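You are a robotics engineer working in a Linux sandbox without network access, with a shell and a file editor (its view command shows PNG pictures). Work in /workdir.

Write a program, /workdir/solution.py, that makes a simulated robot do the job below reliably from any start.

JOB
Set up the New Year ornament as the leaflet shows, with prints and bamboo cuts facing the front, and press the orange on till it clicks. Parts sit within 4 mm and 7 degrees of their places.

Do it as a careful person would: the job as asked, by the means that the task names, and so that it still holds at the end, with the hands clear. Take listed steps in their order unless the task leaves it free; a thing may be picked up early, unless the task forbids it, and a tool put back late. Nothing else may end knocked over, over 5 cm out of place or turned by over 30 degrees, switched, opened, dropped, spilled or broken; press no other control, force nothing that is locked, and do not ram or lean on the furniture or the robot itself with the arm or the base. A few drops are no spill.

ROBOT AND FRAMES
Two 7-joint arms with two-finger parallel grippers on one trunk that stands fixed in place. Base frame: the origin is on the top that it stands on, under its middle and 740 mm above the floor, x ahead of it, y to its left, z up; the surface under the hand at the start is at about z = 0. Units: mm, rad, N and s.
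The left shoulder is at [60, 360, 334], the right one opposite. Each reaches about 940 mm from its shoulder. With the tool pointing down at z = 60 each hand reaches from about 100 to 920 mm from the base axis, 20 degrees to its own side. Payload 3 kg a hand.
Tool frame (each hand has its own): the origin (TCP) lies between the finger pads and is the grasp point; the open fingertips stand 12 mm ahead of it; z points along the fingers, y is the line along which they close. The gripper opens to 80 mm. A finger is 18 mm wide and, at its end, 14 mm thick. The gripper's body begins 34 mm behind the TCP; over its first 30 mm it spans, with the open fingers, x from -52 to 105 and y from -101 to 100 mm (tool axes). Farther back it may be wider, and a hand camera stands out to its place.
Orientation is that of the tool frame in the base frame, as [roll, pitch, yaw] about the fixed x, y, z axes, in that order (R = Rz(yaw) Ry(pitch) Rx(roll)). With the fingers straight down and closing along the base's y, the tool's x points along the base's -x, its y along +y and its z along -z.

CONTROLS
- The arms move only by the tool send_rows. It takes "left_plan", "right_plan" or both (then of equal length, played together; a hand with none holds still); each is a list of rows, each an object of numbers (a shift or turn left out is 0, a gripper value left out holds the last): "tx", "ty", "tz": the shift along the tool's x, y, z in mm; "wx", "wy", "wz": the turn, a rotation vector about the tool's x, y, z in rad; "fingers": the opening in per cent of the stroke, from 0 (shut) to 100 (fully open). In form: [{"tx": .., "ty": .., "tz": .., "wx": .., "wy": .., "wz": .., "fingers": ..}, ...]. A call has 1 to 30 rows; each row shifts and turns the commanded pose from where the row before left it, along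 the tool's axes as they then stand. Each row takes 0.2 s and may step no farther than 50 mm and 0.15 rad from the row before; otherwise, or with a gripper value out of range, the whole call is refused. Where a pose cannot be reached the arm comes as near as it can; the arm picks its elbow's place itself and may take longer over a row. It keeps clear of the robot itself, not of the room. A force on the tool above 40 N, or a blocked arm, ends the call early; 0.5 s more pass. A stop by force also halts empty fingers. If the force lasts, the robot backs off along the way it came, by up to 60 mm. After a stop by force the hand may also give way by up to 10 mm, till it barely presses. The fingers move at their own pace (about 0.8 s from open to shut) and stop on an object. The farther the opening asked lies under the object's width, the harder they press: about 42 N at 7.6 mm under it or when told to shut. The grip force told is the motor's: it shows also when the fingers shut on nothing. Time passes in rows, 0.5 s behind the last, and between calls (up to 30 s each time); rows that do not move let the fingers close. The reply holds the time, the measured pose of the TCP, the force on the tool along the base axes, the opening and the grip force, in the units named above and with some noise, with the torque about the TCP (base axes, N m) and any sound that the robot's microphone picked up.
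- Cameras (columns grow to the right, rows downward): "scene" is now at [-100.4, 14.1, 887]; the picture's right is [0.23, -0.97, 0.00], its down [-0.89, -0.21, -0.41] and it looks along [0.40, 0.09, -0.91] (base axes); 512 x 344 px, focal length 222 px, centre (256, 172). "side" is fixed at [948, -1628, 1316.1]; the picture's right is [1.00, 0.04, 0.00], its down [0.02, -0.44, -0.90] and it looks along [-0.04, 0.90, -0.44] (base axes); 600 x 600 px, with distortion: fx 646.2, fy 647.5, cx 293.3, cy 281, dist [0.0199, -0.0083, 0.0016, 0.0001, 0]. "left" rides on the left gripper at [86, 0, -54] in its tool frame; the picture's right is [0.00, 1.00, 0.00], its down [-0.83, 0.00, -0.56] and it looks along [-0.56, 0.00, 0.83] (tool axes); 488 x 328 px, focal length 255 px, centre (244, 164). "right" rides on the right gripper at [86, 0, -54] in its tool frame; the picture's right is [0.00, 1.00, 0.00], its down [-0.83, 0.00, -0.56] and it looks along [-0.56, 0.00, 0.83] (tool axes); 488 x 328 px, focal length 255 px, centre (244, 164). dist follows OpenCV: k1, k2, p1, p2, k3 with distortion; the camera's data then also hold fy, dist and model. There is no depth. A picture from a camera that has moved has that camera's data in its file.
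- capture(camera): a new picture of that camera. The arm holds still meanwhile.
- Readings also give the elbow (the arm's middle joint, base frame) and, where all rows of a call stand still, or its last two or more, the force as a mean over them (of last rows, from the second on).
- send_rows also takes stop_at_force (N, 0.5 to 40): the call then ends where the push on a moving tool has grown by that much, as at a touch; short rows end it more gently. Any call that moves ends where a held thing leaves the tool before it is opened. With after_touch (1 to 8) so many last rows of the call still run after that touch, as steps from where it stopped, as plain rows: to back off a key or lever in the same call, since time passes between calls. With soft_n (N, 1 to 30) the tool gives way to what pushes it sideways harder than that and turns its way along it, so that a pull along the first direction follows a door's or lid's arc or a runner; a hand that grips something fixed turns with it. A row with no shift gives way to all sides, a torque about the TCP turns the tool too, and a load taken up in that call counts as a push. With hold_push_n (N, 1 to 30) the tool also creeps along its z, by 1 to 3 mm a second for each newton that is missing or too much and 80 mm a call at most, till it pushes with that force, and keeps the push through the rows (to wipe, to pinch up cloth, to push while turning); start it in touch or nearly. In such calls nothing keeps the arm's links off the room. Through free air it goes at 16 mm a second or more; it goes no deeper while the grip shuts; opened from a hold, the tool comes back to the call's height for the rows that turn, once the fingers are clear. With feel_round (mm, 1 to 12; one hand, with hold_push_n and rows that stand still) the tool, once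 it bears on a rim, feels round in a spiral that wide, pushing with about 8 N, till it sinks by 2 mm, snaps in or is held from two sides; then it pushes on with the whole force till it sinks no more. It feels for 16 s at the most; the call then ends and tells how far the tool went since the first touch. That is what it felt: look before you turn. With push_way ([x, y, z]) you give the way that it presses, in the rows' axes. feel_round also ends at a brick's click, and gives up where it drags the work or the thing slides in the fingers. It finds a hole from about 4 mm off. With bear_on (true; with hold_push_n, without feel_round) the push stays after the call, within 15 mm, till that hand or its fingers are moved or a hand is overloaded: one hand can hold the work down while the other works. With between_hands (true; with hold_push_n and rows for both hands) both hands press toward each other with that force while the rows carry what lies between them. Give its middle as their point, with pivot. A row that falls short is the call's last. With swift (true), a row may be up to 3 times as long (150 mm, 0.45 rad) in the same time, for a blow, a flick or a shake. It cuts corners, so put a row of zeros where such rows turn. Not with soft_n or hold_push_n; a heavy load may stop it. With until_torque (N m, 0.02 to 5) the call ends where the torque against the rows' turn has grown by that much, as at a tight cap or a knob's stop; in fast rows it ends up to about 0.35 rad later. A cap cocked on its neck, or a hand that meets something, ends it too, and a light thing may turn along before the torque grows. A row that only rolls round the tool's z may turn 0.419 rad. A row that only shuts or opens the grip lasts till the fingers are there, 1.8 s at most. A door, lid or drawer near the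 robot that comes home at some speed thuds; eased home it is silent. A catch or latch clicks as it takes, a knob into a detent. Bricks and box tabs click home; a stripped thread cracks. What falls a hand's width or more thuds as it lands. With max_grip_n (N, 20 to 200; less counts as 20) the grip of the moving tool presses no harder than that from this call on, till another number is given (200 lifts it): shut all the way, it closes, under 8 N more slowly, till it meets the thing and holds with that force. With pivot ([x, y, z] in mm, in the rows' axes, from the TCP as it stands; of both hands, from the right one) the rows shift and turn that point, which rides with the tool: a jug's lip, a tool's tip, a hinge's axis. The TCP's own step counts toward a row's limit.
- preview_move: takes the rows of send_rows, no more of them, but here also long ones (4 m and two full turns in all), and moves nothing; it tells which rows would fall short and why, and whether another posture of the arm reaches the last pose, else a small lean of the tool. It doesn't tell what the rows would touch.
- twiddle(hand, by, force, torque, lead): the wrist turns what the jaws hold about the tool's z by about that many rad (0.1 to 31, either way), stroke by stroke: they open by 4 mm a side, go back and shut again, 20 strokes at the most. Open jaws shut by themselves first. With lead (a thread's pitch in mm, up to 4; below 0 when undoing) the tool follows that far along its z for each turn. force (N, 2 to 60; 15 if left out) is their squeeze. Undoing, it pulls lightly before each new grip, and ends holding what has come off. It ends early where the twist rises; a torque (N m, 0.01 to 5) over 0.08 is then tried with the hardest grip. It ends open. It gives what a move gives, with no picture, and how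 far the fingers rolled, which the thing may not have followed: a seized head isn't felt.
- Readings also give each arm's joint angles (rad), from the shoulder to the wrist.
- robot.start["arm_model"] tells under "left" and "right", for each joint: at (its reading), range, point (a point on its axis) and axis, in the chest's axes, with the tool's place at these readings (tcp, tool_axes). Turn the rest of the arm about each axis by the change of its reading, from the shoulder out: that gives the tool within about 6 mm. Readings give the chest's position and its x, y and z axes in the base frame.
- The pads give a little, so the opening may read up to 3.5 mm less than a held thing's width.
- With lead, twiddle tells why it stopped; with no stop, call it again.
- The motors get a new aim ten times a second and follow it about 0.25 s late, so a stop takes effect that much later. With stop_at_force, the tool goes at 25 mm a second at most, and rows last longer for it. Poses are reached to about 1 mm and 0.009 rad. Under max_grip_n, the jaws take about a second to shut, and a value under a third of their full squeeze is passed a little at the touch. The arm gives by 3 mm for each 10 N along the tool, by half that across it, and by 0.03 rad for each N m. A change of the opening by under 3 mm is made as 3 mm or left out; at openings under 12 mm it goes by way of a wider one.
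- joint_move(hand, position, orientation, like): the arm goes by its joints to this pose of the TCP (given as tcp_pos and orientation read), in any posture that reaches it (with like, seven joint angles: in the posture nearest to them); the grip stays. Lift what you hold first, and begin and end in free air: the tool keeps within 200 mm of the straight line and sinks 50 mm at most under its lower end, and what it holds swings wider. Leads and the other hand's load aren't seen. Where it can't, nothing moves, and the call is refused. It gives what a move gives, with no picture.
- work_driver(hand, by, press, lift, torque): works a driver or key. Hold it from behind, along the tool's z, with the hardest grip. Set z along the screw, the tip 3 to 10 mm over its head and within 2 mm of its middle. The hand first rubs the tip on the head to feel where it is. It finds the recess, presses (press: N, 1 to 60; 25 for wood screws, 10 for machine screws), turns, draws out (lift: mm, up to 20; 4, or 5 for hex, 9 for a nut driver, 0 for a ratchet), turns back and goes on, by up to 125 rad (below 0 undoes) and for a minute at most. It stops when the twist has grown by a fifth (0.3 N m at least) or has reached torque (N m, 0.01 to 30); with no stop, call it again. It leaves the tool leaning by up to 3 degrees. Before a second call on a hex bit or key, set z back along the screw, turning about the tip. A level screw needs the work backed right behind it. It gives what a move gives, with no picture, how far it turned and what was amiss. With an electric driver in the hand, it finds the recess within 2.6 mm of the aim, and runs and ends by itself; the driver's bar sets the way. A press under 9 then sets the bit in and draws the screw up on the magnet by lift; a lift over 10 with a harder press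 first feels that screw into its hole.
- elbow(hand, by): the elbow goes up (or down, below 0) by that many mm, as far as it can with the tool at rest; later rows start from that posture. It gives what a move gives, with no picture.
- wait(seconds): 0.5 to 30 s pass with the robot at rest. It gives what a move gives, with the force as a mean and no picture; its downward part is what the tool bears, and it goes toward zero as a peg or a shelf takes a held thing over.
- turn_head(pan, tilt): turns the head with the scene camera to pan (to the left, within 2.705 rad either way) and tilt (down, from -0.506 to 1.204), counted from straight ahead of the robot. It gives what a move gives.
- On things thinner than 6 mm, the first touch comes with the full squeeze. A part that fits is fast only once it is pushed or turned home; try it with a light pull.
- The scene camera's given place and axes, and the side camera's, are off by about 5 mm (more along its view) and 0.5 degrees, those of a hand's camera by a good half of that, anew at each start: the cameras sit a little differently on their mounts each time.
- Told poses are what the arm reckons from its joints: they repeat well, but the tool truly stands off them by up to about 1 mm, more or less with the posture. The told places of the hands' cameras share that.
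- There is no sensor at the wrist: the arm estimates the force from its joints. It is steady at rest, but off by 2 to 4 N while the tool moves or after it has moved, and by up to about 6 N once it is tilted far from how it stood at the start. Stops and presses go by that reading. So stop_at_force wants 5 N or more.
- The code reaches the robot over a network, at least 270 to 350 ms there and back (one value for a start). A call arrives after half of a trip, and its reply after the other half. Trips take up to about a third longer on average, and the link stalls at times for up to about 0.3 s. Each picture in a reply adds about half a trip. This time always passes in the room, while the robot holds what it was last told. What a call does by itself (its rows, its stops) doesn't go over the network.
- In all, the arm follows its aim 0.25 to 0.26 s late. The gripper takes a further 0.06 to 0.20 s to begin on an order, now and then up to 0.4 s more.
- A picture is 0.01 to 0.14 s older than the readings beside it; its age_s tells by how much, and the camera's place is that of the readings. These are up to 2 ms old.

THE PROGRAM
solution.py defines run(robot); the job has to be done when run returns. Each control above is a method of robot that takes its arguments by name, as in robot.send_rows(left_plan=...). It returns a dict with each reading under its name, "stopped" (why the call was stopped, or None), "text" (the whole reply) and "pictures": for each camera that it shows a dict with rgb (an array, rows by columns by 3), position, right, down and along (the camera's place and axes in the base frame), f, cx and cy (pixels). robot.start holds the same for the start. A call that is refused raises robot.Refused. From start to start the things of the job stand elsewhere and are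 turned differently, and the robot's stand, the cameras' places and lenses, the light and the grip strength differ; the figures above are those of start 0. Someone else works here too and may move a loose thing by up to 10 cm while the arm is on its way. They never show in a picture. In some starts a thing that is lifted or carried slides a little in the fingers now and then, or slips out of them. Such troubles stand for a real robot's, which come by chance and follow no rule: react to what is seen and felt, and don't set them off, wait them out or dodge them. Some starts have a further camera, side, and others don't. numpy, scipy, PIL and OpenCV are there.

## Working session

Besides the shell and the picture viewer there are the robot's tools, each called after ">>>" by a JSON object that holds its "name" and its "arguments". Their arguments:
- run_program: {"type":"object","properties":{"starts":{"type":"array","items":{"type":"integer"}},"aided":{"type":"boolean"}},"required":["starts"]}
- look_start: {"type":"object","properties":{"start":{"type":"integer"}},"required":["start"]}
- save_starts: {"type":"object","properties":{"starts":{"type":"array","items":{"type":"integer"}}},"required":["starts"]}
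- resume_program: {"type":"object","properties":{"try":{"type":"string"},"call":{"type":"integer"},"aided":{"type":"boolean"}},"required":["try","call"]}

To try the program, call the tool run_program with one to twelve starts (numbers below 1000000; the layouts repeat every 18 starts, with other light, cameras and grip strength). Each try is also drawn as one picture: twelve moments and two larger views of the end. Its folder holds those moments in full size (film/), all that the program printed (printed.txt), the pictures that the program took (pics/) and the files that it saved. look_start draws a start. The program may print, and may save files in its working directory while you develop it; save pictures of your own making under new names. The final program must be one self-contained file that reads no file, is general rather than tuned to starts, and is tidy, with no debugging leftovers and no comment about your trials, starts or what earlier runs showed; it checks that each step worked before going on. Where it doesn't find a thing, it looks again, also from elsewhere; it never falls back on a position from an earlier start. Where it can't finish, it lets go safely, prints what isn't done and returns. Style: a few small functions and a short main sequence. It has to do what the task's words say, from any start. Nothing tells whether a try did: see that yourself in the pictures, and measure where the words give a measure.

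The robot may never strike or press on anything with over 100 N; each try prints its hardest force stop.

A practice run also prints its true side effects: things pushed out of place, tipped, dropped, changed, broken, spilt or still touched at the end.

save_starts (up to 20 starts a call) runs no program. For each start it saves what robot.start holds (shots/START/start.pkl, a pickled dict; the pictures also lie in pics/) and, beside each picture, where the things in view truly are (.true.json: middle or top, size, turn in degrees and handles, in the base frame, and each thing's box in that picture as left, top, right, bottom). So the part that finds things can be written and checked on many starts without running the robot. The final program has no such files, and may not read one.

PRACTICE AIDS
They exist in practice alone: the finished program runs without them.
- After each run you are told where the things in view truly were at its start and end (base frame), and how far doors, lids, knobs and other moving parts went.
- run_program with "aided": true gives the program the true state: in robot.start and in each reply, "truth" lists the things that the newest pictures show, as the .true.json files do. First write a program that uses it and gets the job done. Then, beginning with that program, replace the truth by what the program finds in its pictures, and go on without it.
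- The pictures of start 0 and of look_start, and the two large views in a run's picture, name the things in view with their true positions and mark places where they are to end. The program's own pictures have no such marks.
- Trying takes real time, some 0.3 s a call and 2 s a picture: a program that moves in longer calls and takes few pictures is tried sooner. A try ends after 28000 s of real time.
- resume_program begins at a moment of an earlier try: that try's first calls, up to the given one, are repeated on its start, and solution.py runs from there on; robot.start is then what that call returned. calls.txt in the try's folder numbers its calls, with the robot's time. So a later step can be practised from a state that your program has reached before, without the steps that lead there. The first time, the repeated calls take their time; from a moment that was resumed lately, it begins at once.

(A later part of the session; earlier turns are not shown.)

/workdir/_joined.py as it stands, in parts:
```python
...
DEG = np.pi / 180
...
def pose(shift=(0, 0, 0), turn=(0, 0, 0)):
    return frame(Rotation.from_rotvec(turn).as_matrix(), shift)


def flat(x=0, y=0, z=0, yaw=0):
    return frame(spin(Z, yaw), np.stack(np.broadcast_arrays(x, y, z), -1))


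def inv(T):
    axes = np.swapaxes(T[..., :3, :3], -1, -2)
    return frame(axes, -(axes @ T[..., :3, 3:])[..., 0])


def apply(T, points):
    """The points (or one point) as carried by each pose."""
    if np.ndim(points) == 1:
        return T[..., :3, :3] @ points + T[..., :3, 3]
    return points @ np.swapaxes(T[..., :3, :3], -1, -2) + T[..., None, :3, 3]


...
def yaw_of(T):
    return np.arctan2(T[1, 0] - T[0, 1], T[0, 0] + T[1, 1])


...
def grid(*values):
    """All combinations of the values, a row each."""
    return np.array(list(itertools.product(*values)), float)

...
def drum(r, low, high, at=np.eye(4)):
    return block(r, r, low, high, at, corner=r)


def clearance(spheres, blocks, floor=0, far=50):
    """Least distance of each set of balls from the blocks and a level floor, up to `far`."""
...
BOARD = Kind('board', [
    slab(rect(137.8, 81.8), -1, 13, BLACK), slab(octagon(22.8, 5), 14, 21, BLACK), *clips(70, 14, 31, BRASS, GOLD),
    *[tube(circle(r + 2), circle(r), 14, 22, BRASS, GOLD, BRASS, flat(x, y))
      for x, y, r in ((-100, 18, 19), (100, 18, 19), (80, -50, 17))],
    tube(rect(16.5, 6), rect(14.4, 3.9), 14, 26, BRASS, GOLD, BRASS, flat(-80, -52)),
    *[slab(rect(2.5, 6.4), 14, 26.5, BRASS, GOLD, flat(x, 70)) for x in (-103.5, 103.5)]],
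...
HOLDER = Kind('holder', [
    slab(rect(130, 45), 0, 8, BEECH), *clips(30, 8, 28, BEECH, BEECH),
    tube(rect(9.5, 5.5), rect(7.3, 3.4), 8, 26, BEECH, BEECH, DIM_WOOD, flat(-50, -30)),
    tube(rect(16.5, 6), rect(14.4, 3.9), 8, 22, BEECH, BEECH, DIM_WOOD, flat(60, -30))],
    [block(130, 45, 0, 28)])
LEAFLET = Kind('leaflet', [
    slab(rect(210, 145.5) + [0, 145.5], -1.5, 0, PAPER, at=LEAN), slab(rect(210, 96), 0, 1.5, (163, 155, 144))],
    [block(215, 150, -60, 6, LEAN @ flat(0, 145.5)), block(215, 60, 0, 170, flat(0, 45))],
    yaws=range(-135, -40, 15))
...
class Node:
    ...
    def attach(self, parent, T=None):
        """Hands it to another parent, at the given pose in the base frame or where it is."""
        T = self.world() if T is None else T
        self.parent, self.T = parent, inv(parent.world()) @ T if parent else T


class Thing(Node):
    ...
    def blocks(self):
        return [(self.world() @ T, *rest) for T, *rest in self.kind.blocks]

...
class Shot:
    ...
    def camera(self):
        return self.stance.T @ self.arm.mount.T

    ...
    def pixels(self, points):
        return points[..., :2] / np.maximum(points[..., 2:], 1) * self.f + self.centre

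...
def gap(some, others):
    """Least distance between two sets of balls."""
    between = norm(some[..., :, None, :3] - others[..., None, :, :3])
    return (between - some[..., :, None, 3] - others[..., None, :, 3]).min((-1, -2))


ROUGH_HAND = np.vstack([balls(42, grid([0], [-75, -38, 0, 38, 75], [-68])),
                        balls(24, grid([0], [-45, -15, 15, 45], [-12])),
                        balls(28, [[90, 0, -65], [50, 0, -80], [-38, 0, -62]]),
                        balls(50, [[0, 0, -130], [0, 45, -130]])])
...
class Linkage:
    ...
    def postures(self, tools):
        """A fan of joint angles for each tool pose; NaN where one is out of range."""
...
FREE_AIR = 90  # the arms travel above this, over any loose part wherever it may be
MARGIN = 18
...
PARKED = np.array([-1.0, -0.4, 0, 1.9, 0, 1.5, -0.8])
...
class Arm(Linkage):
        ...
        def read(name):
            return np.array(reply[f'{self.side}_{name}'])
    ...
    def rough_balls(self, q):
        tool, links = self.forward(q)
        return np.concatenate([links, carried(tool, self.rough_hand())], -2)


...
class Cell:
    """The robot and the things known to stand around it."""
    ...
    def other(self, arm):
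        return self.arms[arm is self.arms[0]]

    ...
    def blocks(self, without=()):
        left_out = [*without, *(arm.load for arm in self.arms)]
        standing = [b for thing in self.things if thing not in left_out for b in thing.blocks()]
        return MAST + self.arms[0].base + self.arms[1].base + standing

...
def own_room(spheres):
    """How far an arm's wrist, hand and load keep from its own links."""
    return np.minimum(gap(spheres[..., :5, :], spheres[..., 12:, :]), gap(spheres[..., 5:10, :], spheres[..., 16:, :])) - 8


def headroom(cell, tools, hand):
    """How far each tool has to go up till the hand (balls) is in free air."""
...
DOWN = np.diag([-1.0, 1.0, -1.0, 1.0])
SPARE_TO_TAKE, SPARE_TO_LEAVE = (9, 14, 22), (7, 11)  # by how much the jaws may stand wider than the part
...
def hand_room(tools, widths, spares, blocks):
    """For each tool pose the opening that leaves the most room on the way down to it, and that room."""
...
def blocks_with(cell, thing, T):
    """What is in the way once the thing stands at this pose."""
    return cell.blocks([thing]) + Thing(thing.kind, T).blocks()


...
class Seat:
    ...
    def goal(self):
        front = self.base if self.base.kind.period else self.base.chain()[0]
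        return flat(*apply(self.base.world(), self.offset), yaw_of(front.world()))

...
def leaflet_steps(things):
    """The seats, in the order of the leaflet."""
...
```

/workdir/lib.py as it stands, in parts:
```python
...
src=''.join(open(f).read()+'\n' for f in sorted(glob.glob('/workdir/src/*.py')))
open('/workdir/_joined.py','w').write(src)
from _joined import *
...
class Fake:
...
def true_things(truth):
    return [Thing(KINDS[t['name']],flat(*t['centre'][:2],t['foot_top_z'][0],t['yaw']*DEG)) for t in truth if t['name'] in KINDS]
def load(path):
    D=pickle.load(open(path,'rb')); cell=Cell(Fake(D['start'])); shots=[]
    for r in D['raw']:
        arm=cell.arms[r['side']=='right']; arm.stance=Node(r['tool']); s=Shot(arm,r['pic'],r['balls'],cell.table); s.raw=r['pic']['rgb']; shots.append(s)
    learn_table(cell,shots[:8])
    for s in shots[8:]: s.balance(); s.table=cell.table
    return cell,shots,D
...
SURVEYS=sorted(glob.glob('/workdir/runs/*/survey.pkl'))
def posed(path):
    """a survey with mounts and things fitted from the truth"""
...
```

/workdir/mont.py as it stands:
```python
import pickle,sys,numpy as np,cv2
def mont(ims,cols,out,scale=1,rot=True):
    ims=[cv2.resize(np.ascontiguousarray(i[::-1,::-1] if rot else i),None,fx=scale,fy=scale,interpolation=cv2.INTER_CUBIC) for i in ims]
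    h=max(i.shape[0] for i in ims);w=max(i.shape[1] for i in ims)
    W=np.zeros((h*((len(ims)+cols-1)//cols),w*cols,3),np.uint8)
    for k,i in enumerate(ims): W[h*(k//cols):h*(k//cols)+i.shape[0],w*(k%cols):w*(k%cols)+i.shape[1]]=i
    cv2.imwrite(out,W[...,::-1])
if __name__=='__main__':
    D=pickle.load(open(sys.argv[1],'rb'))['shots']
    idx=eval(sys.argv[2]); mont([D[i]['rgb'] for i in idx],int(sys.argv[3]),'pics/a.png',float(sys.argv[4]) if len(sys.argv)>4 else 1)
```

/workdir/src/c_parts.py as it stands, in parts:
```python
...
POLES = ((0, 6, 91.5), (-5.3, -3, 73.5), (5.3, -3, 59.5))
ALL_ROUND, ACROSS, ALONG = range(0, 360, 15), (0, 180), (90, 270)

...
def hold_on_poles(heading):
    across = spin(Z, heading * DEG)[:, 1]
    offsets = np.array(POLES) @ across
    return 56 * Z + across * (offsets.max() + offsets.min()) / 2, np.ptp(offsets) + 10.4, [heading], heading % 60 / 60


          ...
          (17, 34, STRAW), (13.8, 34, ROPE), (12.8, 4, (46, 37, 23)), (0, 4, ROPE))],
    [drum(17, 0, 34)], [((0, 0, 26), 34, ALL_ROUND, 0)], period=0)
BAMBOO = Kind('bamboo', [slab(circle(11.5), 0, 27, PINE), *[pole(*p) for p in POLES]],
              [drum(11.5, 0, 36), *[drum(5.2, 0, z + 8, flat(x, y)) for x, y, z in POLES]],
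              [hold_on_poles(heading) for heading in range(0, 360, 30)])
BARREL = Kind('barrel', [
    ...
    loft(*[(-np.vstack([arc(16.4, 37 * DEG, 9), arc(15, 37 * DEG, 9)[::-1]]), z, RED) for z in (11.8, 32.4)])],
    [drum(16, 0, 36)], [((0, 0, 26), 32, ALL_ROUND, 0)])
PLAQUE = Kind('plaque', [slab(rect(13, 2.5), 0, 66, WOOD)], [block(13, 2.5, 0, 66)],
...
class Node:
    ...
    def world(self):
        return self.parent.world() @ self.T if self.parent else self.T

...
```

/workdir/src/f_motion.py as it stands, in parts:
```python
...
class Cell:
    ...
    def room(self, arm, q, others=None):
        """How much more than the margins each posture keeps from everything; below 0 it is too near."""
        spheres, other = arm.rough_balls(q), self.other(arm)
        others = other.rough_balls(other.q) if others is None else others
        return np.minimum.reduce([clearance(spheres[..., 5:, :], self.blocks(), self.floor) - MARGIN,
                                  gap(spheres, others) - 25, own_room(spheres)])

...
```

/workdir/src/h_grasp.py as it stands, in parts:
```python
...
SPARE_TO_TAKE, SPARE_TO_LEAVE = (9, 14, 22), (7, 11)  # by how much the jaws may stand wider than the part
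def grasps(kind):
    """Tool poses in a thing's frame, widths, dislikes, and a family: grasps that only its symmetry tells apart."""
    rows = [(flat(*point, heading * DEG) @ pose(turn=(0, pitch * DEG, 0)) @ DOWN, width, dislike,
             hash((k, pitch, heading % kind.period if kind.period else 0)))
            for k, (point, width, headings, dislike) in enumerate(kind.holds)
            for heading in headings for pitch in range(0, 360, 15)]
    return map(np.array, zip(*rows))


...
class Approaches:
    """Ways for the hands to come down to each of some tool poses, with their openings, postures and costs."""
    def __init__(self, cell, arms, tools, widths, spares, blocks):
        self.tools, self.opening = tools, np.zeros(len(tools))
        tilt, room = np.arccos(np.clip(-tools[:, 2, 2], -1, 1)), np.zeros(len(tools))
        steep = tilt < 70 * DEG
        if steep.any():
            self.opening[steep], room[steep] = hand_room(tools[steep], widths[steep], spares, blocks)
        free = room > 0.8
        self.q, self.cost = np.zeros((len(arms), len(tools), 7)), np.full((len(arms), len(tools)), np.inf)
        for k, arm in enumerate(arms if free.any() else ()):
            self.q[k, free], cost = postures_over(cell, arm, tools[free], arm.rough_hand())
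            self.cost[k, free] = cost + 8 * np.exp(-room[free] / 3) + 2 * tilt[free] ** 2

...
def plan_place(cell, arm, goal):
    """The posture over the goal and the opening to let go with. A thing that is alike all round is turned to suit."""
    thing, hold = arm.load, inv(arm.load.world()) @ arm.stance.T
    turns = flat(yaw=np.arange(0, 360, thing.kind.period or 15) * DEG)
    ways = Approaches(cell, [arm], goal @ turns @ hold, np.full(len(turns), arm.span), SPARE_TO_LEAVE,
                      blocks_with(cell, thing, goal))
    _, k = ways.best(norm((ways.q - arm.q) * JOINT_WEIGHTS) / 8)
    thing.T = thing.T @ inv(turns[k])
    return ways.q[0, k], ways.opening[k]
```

```bash
cd /workdir && python - <<'EOF'
import re
s=open('lib.py').read()
s=s.replace("""open('/workdir/_joined.py','w').write(src)""","""import os
open('/workdir/_joined%d.tmp'%os.getpid(),'w').write(src); os.replace('/workdir/_joined%d.tmp'%os.getpid(),'/workdir/_joined.py')""")
open('lib.py','w').write(s)
EOF
cat > t15.py <<'EOF'
from lib import *
path=SURVEYS[0]
D=pickle.load(open(path,'rb')); cell=Cell(Fake(D['start'])); cell.things=true_things(D['truth']); cell.floor=FREE_AIR
b=[t for t in cell.things if t.kind is BOARD][0]; b.T=flat(2000,0,0)
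steps=leaflet_steps(cell.things)
for seat in steps[:7]: seat.thing.attach(seat.base,seat.goal())
seat=steps[8]
H=np.arange(0,360,10); P=np.arange(-70,71,10)
for z in (26,33):
    print('z',z); print('     '+''.join('%3d'%(h//10) for h in H))
    for p in P:
        tools=np.array([seat.goal()@flat(0,0,z,h*DEG)@pose(turn=(0,p*DEG,0))@DOWN for h in H])
        r=hand_room(tools,np.full(len(H),34),SPARE_TO_LEAVE,blocks_with(cell,seat.thing,seat.goal()))[1]
        print('%4d '%p+''.join('%3d'%x if x>-6 else '  .' for x in np.floor(r)))
T=flat(0,0,0,0)@pose(turn=(0,30*DEG,0))@DOWN; print(T)
for path in SURVEYS:
    D=pickle.load(open(path,'rb')); th=true_things(D['truth']); print(path[14:26],[(t.name,t.T[:2,3].round().tolist(),round(yaw_of(t.T)/DEG)) for t in th if t.kind in (BOARD,LEAFLET,HOLDER)])
EOF
export OMP_NUM_THREADS=1 OPENBLAS_NUM_THREADS=1; python t15.py
```

```text
z 26
       0  1  2  3  4  5  6  7  8  9 10 11 12 13 14 15 16 17 18 19 20 21 22 23 24 25 26 27 28 29 30 31 32 33 34 35
 -70   .  .  .  .  .  .  .  .  .  .  .  .  .  .  .  .  .  .  .  .  .  .  .  .  .  .  .  .  .  .  .  .  .  .  .  .
 -60   .  .  .  .  .  .  .  .  .  .  .  .  .  .  .  .  .  .  .  .  .  .  .  .  .  .  .  .  .  .  .  .  .  .  .  .
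 -50   .  .  .  .  .  .  .  .  .  .  .  .  .  .  .  .  .  .  .  .  .  .  .  .  .  .  .  .  .  .  .  .  .  .  .  .
 -40   .  .  .  .  .  .  .  .  .  .  .  .  . -4  4  4  4  4  4 -4  .  .  .  .  .  .  .  .  .  .  .  .  .  .  .  .
 -30   .  .  .  .  .  .  .  .  .  .  .  .  . -5  3  4  4  4 -2  .  .  .  .  .  .  .  .  .  .  .  .  .  .  .  .  .
 -20   .  .  .  .  .  .  .  .  .  .  .  .  . -4 -2  4  4  0  .  .  .  .  .  .  .  .  .  .  .  .  .  .  .  .  .  .
 -10   .  .  .  .  .  .  .  .  .  .  .  .  . -4 -4  3 -1  .  .  .  .  .  .  .  .  .  .  .  .  .  .  .  .  .  .  .
   0   .  .  .  .  .  .  .  .  .  .  .  .  .  . -5  .  .  .  .  .  .  .  .  .  .  .  .  .  .  .  .  .  .  .  .  .
  10   .  .  .  .  .  .  .  .  .  .  .  .  .  .  .  .  .  .  .  .  .  .  .  .  .  .  .  .  .  .  .  .  .  .  .  .
  20   .  .  .  .  .  .  .  .  .  .  .  .  .  .  .  .  .  .  .  .  .  .  .  .  .  .  .  .  .  .  .  .  .  .  .  .
  30  -2  .  .  .  .  .  .  .  .  .  .  .  .  .  .  .  .  .  .  .  .  .  .  .  .  .  .  .  .  .  .  .  .  .  .  .
  40   3 -4  .  .  .  .  .  .  .  .  .  .  .  .  .  .  .  .  .  .  .  .  .  .  .  .  .  .  .  .  . -4  4  1  2  1
  50   4  3  .  .  .  .  .  .  .  .  .  .  .  .  .  .  .  .  .  .  .  .  .  .  .  .  .  .  .  .  .  1  4  4  4  4
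  60   5  3  0  .  .  .  .  .  .  .  .  .  .  .  .  .  .  .  .  .  .  .  .  .  .  .  .  .  .  .  .  . -3  4  5  5
  70   4  4  0 -3  .  .  .  .  .  .  .  .  .  .  .  .  .  .  .  .  .  .  .  .  .  .  .  .  .  .  .  .  .  0  4  4
z 33
       0  1  2  3  4  5  6  7  8  9 10 11 12 13 14 15 16 17 18 19 20 21 22 23 24 25 26 27 28 29 30 31 32 33 34 35
 -70   .  .  .  .  .  .  .  .  .  .  .  .  .  .  .  .  .  .  .  .  .  .  .  .  .  .  .  .  .  .  .  .  .  .  .  .
 -60   .  .  .  .  .  .  .  .  .  .  .  .  .  .  .  .  .  .  .  .  .  .  .  .  .  .  .  .  .  .  .  .  .  .  .  .
 -50   .  .  .  .  .  .  .  .  .  .  .  .  .  .  .  .  .  .  .  .  .  .  .  .  .  .  .  .  .  .  .  .  .  .  .  .
 -40   .  .  .  .  .  .  .  .  .  .  .  . -3  1  5  5  5  5  5 -4  .  .  .  .  .  .  .  .  .  .  .  .  .  .  .  .
 -30   .  .  .  .  .  .  .  .  .  .  .  .  .  2  5  5  5  5 -2  .  .  .  .  .  .  .  .  .  .  .  .  .  .  .  .  .
 -20   .  .  .  .  .  .  .  .  .  .  .  .  .  3  4  5  5  0  .  .  .  .  .  .  .  .  .  .  .  .  .  .  .  .  .  .
 -10   .  .  .  .  .  .  .  .  .  .  .  .  .  1  3  5 -1  .  .  .  .  .  .  .  .  .  .  .  .  .  .  .  .  .  .  .
   0   .  .  .  .  .  .  .  .  .  .  .  .  .  .  0  .  .  .  .  .  .  .  .  .  .  .  .  .  .  .  .  .  .  .  .  .
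  10   .  .  .  .  .  .  .  .  .  .  .  .  .  .  .  .  .  .  .  .  .  .  .  .  .  .  .  .  .  .  .  .  .  .  .  .
  20   .  .  .  .  .  .  .  .  .  .  .  .  .  .  .  .  .  .  .  .  .  .  .  .  .  .  .  .  .  .  .  .  .  .  .  .
  30  -2  .  .  .  .  .  .  .  .  .  .  .  .  .  .  .  .  .  .  .  .  .  .  .  .  .  .  .  .  .  .  . -3  .  .  .
  40   3 -4  .  .  .  .  .  .  .  .  .  .  .  .  .  .  .  .  .  .  .  .  .  .  .  .  .  .  .  . -3  1  4  1  2  1
  50   5  3  .  .  .  .  .  .  .  .  .  .  .  .  .  .  .  .  .  .  .  .  .  .  .  .  .  .  .  . -4  3  5  5  5  5
  60   5  3  0  .  .  .  .  .  .  .  .  .  .  .  .  .  .  .  .  .  .  .  .  .  .  .  .  .  .  .  .  1  3  5  5  5
  70   5  4  0 -3  .  .  .  .  .  .  .  .  .  .  .  .  .  .  .  .  .  .  .  .  .  .  .  .  .  .  .  .  .  0  5  5
[[-0.87  0.   -0.5   0.  ]
 [ 0.    1.    0.    0.  ]
 [ 0.5   0.   -0.87  0.  ]
 [ 0.    0.    0.    1.  ]]
014_start0/s [('board', [237.0, 103.0], 134), ('leaflet', [677.0, 204.0], -102), ('holder', [456.0, -230.0], -87)]
015_start1/s [('board', [345.0, 164.0], -99), ('leaflet', [718.0, 320.0], -89), ('holder', [530.0, -182.0], -75)]
015_start14/ [('board', [357.0, -121.0], 8), ('leaflet', [702.0, 88.0], -89), ('holder', [458.0, -377.0], -98)]
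015_start2/s [('board', [421.0, -51.0], -84), ('leaflet', [675.0, -51.0], -103), ('holder', [477.0, -462.0], -76)]
015_start3/s [('board', [419.0, 36.0], 2), ('leaflet', [701.0, 180.0], -97), ('holder', [504.0, -206.0], -73)]
015_start35/ [('board', [353.0, 12.0], -94), ('leaflet', [710.0, 145.0], -93), ('holder', [535.0, -246.0], -80)]
015_start5/s [('board', [324.0, -8.0], -176), ('leaflet', [627.0, 110.0], -93), ('holder', [450.0, -306.0], -101)]
015_start53/ [('board', [353.0, 12.0], -94), ('leaflet', [710.0, 145.0], -93), ('holder', [535.0, -246.0], -80)]
015_start54/ [('board', [237.0, 103.0], 134), ('leaflet', [677.0, 204.0], -102), ('holder', [456.0, -230.0], -87)]
```

```bash
cd /workdir && ls shots/0 shots/0/pics; python - <<'EOF'
import json,glob
for s in range(18):
    seen={}
    for f in sorted(glob.glob(f'/workdir/shots/{s}/pics/*.true.json')):
        d=json.load(open(f))
        L=d if isinstance(d,list) else d.get('things',d)
        for t in L:
            seen.setdefault((t['name'],tuple(round(x) for x in t['centre'])),t)
    print(s,[(k[0][:7],k[1][:2],round(t['yaw'])) for k,t in seen.items() if k[0] in('lacquer board','leaflet','ornament holder')],len(seen))
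EOF
```

```text
shots/0:
pics
start.pkl

shots/0/pics:
000_left.json
000_left.png
000_left.true.json
000_right.json
000_right.png
000_right.true.json
000_scene.json
000_scene.png
000_scene.true.json
000_side.json
000_side.png
000_side.true.json
0 [('lacquer', (237, 103), 134), ('leaflet', (677, 204), -102), ('ornamen', (456, -230), -87)] 15
1 [('lacquer', (345, 164), -99), ('leaflet', (718, 320), -89), ('ornamen', (530, -182), -75)] 16
2 [('lacquer', (421, -51), -84), ('leaflet', (675, -51), -103), ('ornamen', (477, -462), -76)] 15
3 [('lacquer', (419, 36), 2), ('leaflet', (701, 180), -97), ('ornamen', (504, -206), -73)] 15
4 [('lacquer', (353, 9), -87), ('leaflet', (672, 174), -87), ('ornamen', (550, -322), -78)] 15
5 [('lacquer', (324, -8), -176), ('leaflet', (627, 110), -93), ('ornamen', (450, -306), -101)] 16
6 [('lacquer', (377, 174), -86), ('leaflet', (711, 379), -92), ('ornamen', (439, -137), -92)] 16
7 [('lacquer', (166, 121), -84), ('ornamen', (428, -235), -73), ('leaflet', (653, 215), -94)] 15
8 [('lacquer', (306, 51), -175), ('leaflet', (687, 192), -96), ('ornamen', (518, -213), -113)] 15
9 [('lacquer', (372, 83), -95), ('leaflet', (688, 298), -90), ('ornamen', (556, -225), -79)] 16
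10 [('lacquer', (358, 68), -19), ('leaflet', (683, 308), -90), ('ornamen', (452, -254), -86)] 16
11 [('lacquer', (240, 138), -171), ('leaflet', (683, 274), -91), ('ornamen', (437, -165), -90)] 16
12 [('lacquer', (254, -71), -6), ('leaflet', (586, 78), -102), ('ornamen', (460, -320), -90)] 16
13 [('lacquer', (349, 154), -88), ('leaflet', (697, 305), -92), ('ornamen', (442, -175), -92)] 15
14 [('lacquer', (357, -121), 8), ('leaflet', (702, 88), -89), ('ornamen', (458, -377), -98)] 16
15 [('lacquer', (320, 130), -90), ('leaflet', (634, 353), -86), ('ornamen', (473, -167), -91)] 16
16 [('lacquer', (414, 126), 173), ('ornamen', (464, -170), -102), ('leaflet', (695, 370), -83)] 15
17 [('lacquer', (353, 12), -94), ('leaflet', (710, 145), -93), ('ornamen', (535, -246), -80)] 15
```

```bash
cd /workdir && cat > t16.py <<'EOF'
from lib import *
path=SURVEYS[0]
D=pickle.load(open(path,'rb')); cell=Cell(Fake(D['start'])); cell.things=true_things(D['truth']); cell.floor=FREE_AIR
for a in cell.arms: a.q=PARKED
steps=leaflet_steps(cell.things)
for seat in steps[:8]: seat.thing.attach(seat.base,seat.goal())
seat=steps[8]
G=grid(np.arange(0,360,10),np.arange(-70,71,10))
z=32
tools=np.array([seat.goal()@flat(0,0,z,h*DEG)@pose(turn=(0,p*DEG,0))@DOWN for h,p in G])
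r=hand_room(tools,np.full(len(G),34),SPARE_TO_LEAVE,blocks_with(cell,seat.thing,seat.goal()))[1]
for k in np.flatnonzero(r>.8):
    line='%s r%.1f'%(G[k],r[k])
    for arm in cell.arms:
        height=headroom(cell,tools[k:k+1],ROUGH_HAND)
        Q = arm.postures(flat(z=np.minimum([0 * height, height, height + 70], 500)) @ tools[k:k+1])[:,0]
        ok=np.isfinite(Q).all(-1); line+=' | %s h%.0f ok %s'%(arm.side[0],height[0],ok.sum(1))
        Q=Q[:,ok.all(0)]
        if Q.shape[1]:
            spheres, parked = arm.rough_balls(Q[0]), cell.other(arm).rough_balls(PARKED); top=arm.rough_balls(Q[1])
            R=np.array([clearance(spheres[..., 5:16, :], cell.blocks(), 40) - 10, own_room(spheres),clearance(top[...,5:,:],cell.blocks(),cell.floor)-MARGIN,gap(top,parked)-25,own_room(top)])
            line+=' %s'%R[:,R.min(0).argmax()].round()
    print(line)
EOF
export OMP_NUM_THREADS=1 OPENBLAS_NUM_THREADS=1; python t16.py
```

```text
[ 0. 40.] r3.1 | l h161 ok [0 0 0] | r h161 ok [20 25 27] [-48. 170. -70. -78. 165.]
[10. 50.] r3.1 | l h183 ok [16  0  0] | r h183 ok [20 27 25] [-31. 168. -44. -63. 165.]
[130. -40.] r1.0 | l h102 ok [10  0  0] | r h102 ok [15 18 21] [-17. 163.  -7. -84. 157.]
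[130. -30.] r1.4 | l h83 ok [4 0 2] | r h83 ok [17 18 19] [ -3. 153.   4. -72. 153.]
[130. -20.] r2.6 | l h99 ok [16 16  0] | r h99 ok [16 17 16] [ 19. 174.   5. -40. 168.]
[130. -10.] r1.2 | l h98 ok [25 22  0] | r h98 ok [16 16 15] [ 35. 192.   4.  -4. 183.]
[140. -40.] r5.5 | l h122 ok [0 0 0] | r h122 ok [14 16 17] [ -42.  164.  -18. -106.  155.]
[140. -30.] r5.5 | l h123 ok [0 0 5] | r h123 ok [13 17 17] [-20. 182.   5. -73. 170.]
[140. -20.] r4.0 | l h119 ok [10  8  0] | r h119 ok [13 15 14] [ 10. 196.   8. -37. 185.]
[140. -10.] r2.4 | l h118 ok [19 14  0] | r h118 ok [14 14 12] [ 37. 189.   9.  -4. 177.]
[150. -30.] r5.5 | l h263 ok [0 0 0] | r h263 ok [12 19 20] [-32. 184.  11. -57. 144.]
[150. -20.] r5.5 | l h239 ok [6 0 0] | r h239 ok [11 14 16] [  4. 199.  11. -52. 169.]
[150. -10.] r5.5 | l h118 ok [19 11  0] | r h118 ok [13 12 13] [ 36. 208.   4.  -4. 198.]
[160. -30.] r1.5 | l h263 ok [0 0 0] | r h263 ok [12 19 20] [-37. 187.   8. -53. 130.]
[160. -20.] r5.5 | l h239 ok [2 0 0] | r h239 ok [12 14 15] [  1. 201.   7. -49. 162.]
[310.  40.] r1.0 | l h201 ok [12  0  0] | r h201 ok [21 28 30] [-17. 141.  17. -62. 115.]
[320.  40.] r4.1 | l h201 ok [0 0 0] | r h201 ok [21 28 30] [-41. 125.  17. -65.  97.]
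```

```bash
cd /workdir && python - <<'EOF'
import json,glob,pickle,numpy as np
out={}
for s in range(18):
    seen={}
    for n in range(s,57,18):
        for f in sorted(glob.glob(f'/workdir/shots/{n}/pics/*.true.json')):
            d=json.load(open(f))
            L=d if isinstance(d,list) else d.get('things',d)
            for t in L:
                if not any(k[0]==t['name'] and np.hypot(k[1][0]-t['centre'][0],k[1][1]-t['centre'][1])<20 for k in seen):
                    seen[(t['name'],tuple(round(x) for x in t['centre']))]=t
    out[s]=list(seen.values()); print(s,len(seen),end='; ')
pickle.dump(out,open('layouts.pkl','wb'))
EOF
python - <<'EOF'
import re
s=open('/workdir/src/c_parts.py').read()
s=s.replace("range(0, 360, 15), (0, 180), (90, 270)","range(0, 360, 10), (0, 180), (90, 270)")
s=s.replace("""    return 56 * Z + across * (offsets.max() + offsets.min()) / 2, np.ptp(offsets) + 10.4, [heading], heading % 60 / 60""",
"""    return 56 * Z + across * (offsets.max() + offsets.min()) / 2, np.ptp(offsets) + 10.4, [heading], (heading % 60 > 0) / 2""")
s=s.replace("for heading in range(0, 360, 30)])","for heading in ALL_ROUND])")
s=s.replace("[drum(17, 0, 34)], [((0, 0, 26), 34","[drum(17, 0, 34)], [((0, 0, 30), 34")
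s=s.replace("[drum(16, 0, 36)], [((0, 0, 26), 32","[drum(16, 0, 36)], [((0, 0, 30), 32")
open('/workdir/src/c_parts.py','w').write(s)
s=open('/workdir/src/h_grasp.py').read()
s=s.replace("for pitch in range(0, 360, 15)]","for pitch in range(0, 360, 10)]")
s=s.replace("steep = tilt < 70 * DEG","steep = tilt < 65 * DEG")
s=s.replace("thing.kind.period or 15)","thing.kind.period or 10)")
open('/workdir/src/h_grasp.py','w').write(s)
s=open('/workdir/src/f_motion.py').read()
s=s.replace("gap(spheres, others) - 25","gap(spheres, others) - 12")
open('/workdir/src/f_motion.py','w').write(s)
EOF
cat > t14.py <<'EOF'
from lib import *
LAY=pickle.load(open('layouts.pkl','rb'))
for n in map(int,sys.argv[1:]):
    start=pickle.load(open(f'shots/{n}/start.pkl','rb'))
    cell=Cell(Fake(start)); cell.things=true_things(LAY[n]); cell.floor=FREE_AIR
    if len(cell.things)!=16: print(n,'incomplete',len(cell.things)); continue
    for a in cell.arms: a.q=PARKED
    b=[t for t in cell.things if t.kind is BOARD][0]
    line='%d board %s %.0f: '%(n,b.T[:2,3].round(),yaw_of(b.T)/DEG); t0=time.time()
    for seat in leaflet_steps(cell.things):
        thing,goal=seat.thing,seat.goal()
        holds, widths, dislikes, family = grasps(thing.kind)
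        taking = Approaches(cell, cell.arms, thing.world() @ holds, widths, SPARE_TO_TAKE, cell.blocks())
        leaving = Approaches(cell, cell.arms, goal @ holds, widths, SPARE_TO_LEAVE, blocks_with(cell, thing, goal))
        both=(taking.cost+np.where(family[:, None] == family, leaving.cost[:, None], np.inf).min(2))
        c=[np.isfinite(x).sum() for x in (taking.cost,leaving.cost,both)]
        if c[2]<3 or both.min()>14: line+='%s %s %.0f; '%(thing.name,'/'.join(map(str,c)),both.min())
        seat.thing.attach(seat.base,seat.goal())
    print(line,'(%.0fs)'%(time.time()-t0),flush=True)
EOF
export OMP_NUM_THREADS=1 OPENBLAS_NUM_THREADS=1; (python t14.py 0 2 4 6 8 10 12 14 16 > o1.txt 2>&1 &  python t14.py 1 3 5 7 9 11 13 15 17 > o2.txt 2>&1; wait); cat o1.txt o2.txt
```

```text
0 16; 1 16; 2 16; 3 16; 4 16; 5 16; 6 16; 7 16; 8 16; 9 16; 10 16; 11 16; 12 16; 13 16; 14 16; 15 16; 16 16; 17 16; 0 board [237. 103.] 134: tub 250/1/0 inf; bamboo 145/0/0 inf;  (42s)
2 board [421. -51.] -84: bamboo 13/71/0 inf;  (42s)
4 board [353.   9.] -87:  (45s)
6 board [377. 174.] -86:  (45s)
8 board [306.  51.] -175: tray 65/239/39 15;  (45s)
10 board [358.  68.] -19: tray 73/242/54 16;  (46s)
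12 board [254. -71.] -6: bamboo 41/0/0 inf; bamboo 81/36/0 inf;  (43s)
14 board [ 357. -121.] 8: tub 0/24/0 inf; bamboo 52/19/0 inf; bamboo 91/67/0 inf; barrel 97/84/0 inf; plaque 47/12/2 12;  (44s)
16 board [414. 126.] 173: tray 45/244/4 18; bamboo 5/49/1 10;  (43s)
1 board [345. 164.] -99: tray 54/198/25 16;  (42s)
3 board [419.  36.] 2: tub 399/0/0 inf; bamboo 135/2/0 inf;  (42s)
5 board [324.  -8.] -176: bamboo 10/34/0 inf; barrel 11/88/0 inf;  (44s)
7 board [166. 121.] -84: tray 64/73/8 18; tub 33/0/0 inf; bamboo 108/0/0 inf; bamboo 137/37/0 inf; barrel 416/0/0 inf; plaque 75/0/0 inf;  (44s)
9 board [372.  83.] -95: tray 154/215/24 18; bamboo 75/63/0 inf;  (44s)
11 board [240. 138.] -171: tray 87/140/3 20; tub 178/0/0 inf; bamboo 11/92/0 inf; bamboo 160/0/0 inf; barrel 211/2/0 inf;  (45s)
13 board [349. 154.] -88:  (43s)
15 board [320. 130.] -90:  (43s)
17 board [353.  12.] -94: bamboo 99/73/1 10;  (41s)
```

```bash
cd /workdir && cat > t16.py <<'EOF'
from lib import *
LAY=pickle.load(open('layouts.pkl','rb'))
def diag(n,k,pick=False):
    start=pickle.load(open(f'shots/{n}/start.pkl','rb'))
    cell=Cell(Fake(start)); cell.things=true_things(LAY[n]); cell.floor=FREE_AIR
    for a in cell.arms: a.q=PARKED
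    steps=leaflet_steps(cell.things)
    for seat in steps[:k]: seat.thing.attach(seat.base,seat.goal())
    seat=steps[k]; holds,widths,_,_=grasps(seat.thing.kind); T=seat.thing.world() if pick else seat.goal()
    tools=T@holds; steep=tools[:,2,2]<-np.cos(65*DEG); tools,widths,holds=tools[steep],widths[steep],holds[steep]
    blocks=cell.blocks() if pick else blocks_with(cell,seat.thing,seat.goal())
    r=hand_room(tools,widths,SPARE_TO_LEAVE,blocks)[1]; r0=hand_room(tools,widths,SPARE_TO_LEAVE,blocks[7:])[1]
    print(n,seat.thing.name,T[:3,3].round(),'room',(r>.8).sum(),'%.1f'%r.max(),'without robot',(r0>.8).sum())
    out=[]
    for k in np.flatnonzero(r>.8):
        for arm in cell.arms:
            height=headroom(cell,tools[k:k+1],ROUGH_HAND)
            Q = arm.postures(flat(z=np.minimum([0 * height, height, height + 70], 500)) @ tools[k:k+1])[:,0]
            ok=np.isfinite(Q).all(-1); line='   az%.0f p%.0f r%.1f %s h%.0f ok %s'%(np.arctan2(holds[k,1,0],holds[k,0,0])/DEG,np.arcsin(holds[k,2,0])/DEG,r[k],arm.side[0],height[0],ok.sum(1))
            Q=Q[:,ok.all(0)]; s=-999
            if Q.shape[1]:
                spheres, parked = arm.rough_balls(Q[0]), cell.other(arm).rough_balls(PARKED); top=arm.rough_balls(Q[1])
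                R=np.array([clearance(spheres[..., 5:16, :], cell.blocks(), 40) - 10, own_room(spheres),clearance(top[...,5:,:],cell.blocks(),cell.floor)-MARGIN,gap(top,parked)-12,own_room(top)])
                line+=' %s'%R[:,R.min(0).argmax()].round(); s=R.min(0).max()
            out.append((s,line))
    for s,l in sorted(out)[::-1][:3]: print(l)
for a in [(0,10),(12,9),(14,7,True),(3,8),(7,7),(7,9),(7,11),(7,12),(11,8),(11,10)]: diag(*a)
EOF
export OMP_NUM_THREADS=1 OPENBLAS_NUM_THREADS=1; python t16.py; ls runs/014_start0 runs/014_start0/film | head -40
```

```text
0 bamboo [155. 162.  18.] room 13 5.5 without robot 46
   az-60 p-50 r1.7 r h193 ok [17 24 26] [ 12. 144.   8. -31. 120.]
   az-60 p-40 r5.5 r h74 ok [19 20 23] [ 11. 137.   4. -42. 135.]
   az130 p40 r5.5 r h173 ok [22 28 30] [-16. 139.  17. -49. 114.]
12 bamboo [156. -43.  18.] room 0 -4.6 without robot 46
14 tub [ 203. -354.    0.] room 5 5.5 without robot 132
   az-120 p-10 r2.0 l h214 ok [13 14 18] [-11. 218.   9. -33. 196.]
   az-120 p0 r4.8 l h234 ok [15 14 16] [-19. 219.  12. -47. 198.]
   az-80 p0 r3.4 l h234 ok [15 18 16] [-44. 219.  14. -50. 202.]
3 tub [518.  57.  14.] room 0 -0.3 without robot 0
7 tub [173. 222.  14.] room 0 -1.4 without robot 30
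7 bamboo [173. 222.  18.] room 0 -4.9 without robot 46
7 barrel [125.  36.  14.] room 0 -2.7 without robot 50
7 plaque [106. 195.  14.] room 0 -7.6 without robot 11
11 tub [144. 105.  14.] room 0 0.5 without robot 30
11 bamboo [144. 105.  18.] room 1 2.5 without robot 46
   az110 p50 r2.5 r h95 ok [24 29 31] [-42. 153. -45. -49. 152.]
   az110 p50 r2.5 l h95 ok [0 0 0]
runs/014_start0:
calls.txt
film
film.png
pics
printed.txt
solution.py
survey.pkl

runs/014_start0/film:
00_0s.png
01_14s.png
02_32s.png
03_45s.png
04_57s.png
05_68s.png
06_86s.png
07_99s.png
08_113s.png
09_127s.png
10_153s.png
11_161s.png
```

View /workdir/shots/7/pics/000_scene.png

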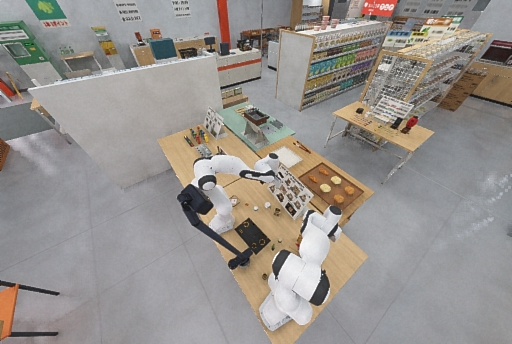

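```bash
cd /workdir && cat > t17.py <<'EOF'
from lib import *
ims=[]
for path in (SURVEYS[0],SURVEYS[4],SURVEYS[6]):
    cell,shots,D,things=posed(path)
    for s in shots:
        for name,c in (('mast',[0,0,60]),('l',[60,360,100]),('r',[60,-360,100])):
            p=apply(inv(s.camera()),np.array(c,float)); u=s.pixels(p)
            if p[2]>50 and 40<u[0]<448 and 30<u[1]<298: ims.append((name,p[2],s,cell,u))
print([(n,round(d)) for n,d,_,_,_ in ims])
out=[]
for want in ('mast','l','r'):
  for name,d,s,cell,u in sorted([i for i in ims if i[0]==want],key=lambda i:i[1])[:4:1]:
    k=3; im=cv2.resize(np.clip(s.image,0,255).astype(np.uint8),None,fx=k,fy=k,interpolation=cv2.INTER_CUBIC)
    for T,half,corner,wall in cell.blocks()[:7]:
        ang=np.linspace(0,2*np.pi,60); o=np.c_[np.sign(np.cos(ang))*(half[0]-corner)+corner*np.cos(ang),np.sign(np.sin(ang))*(half[1]-corner)+corner*np.sin(ang)]
        for z in (-half[2],half[2]):
            p=apply(inv(s.camera())@T,np.c_[o,np.full(60,z)])
            if (p[:,2]>20).all(): cv2.polylines(im,[np.int32((s.pixels(p)+.5)*k)],True,(0,255,255),1)
    x,y=np.clip(u*k-[250,250],0,[488*k-500,328*k-500]).astype(int); out.append(im[y:y+500,x:x+500])
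while len(out)%4: out.append(out[0]*0)
cv2.imwrite('pics/bases.png',np.vstack([np.hstack(out[i:i+4]) for i in range(0,len(out),4)])[...,::-1])
EOF
export OMP_NUM_THREADS=1 OPENBLAS_NUM_THREADS=1; python t17.py
```

```text
[('mast', 407), ('mast', 409), ('l', 455), ('r', 459), ('mast', 300), ('mast', 406), ('mast', 403), ('mast', 406), ('l', 455), ('r', 460), ('mast', 412), ('mast', 405), ('l', 467), ('r', 457)]
```

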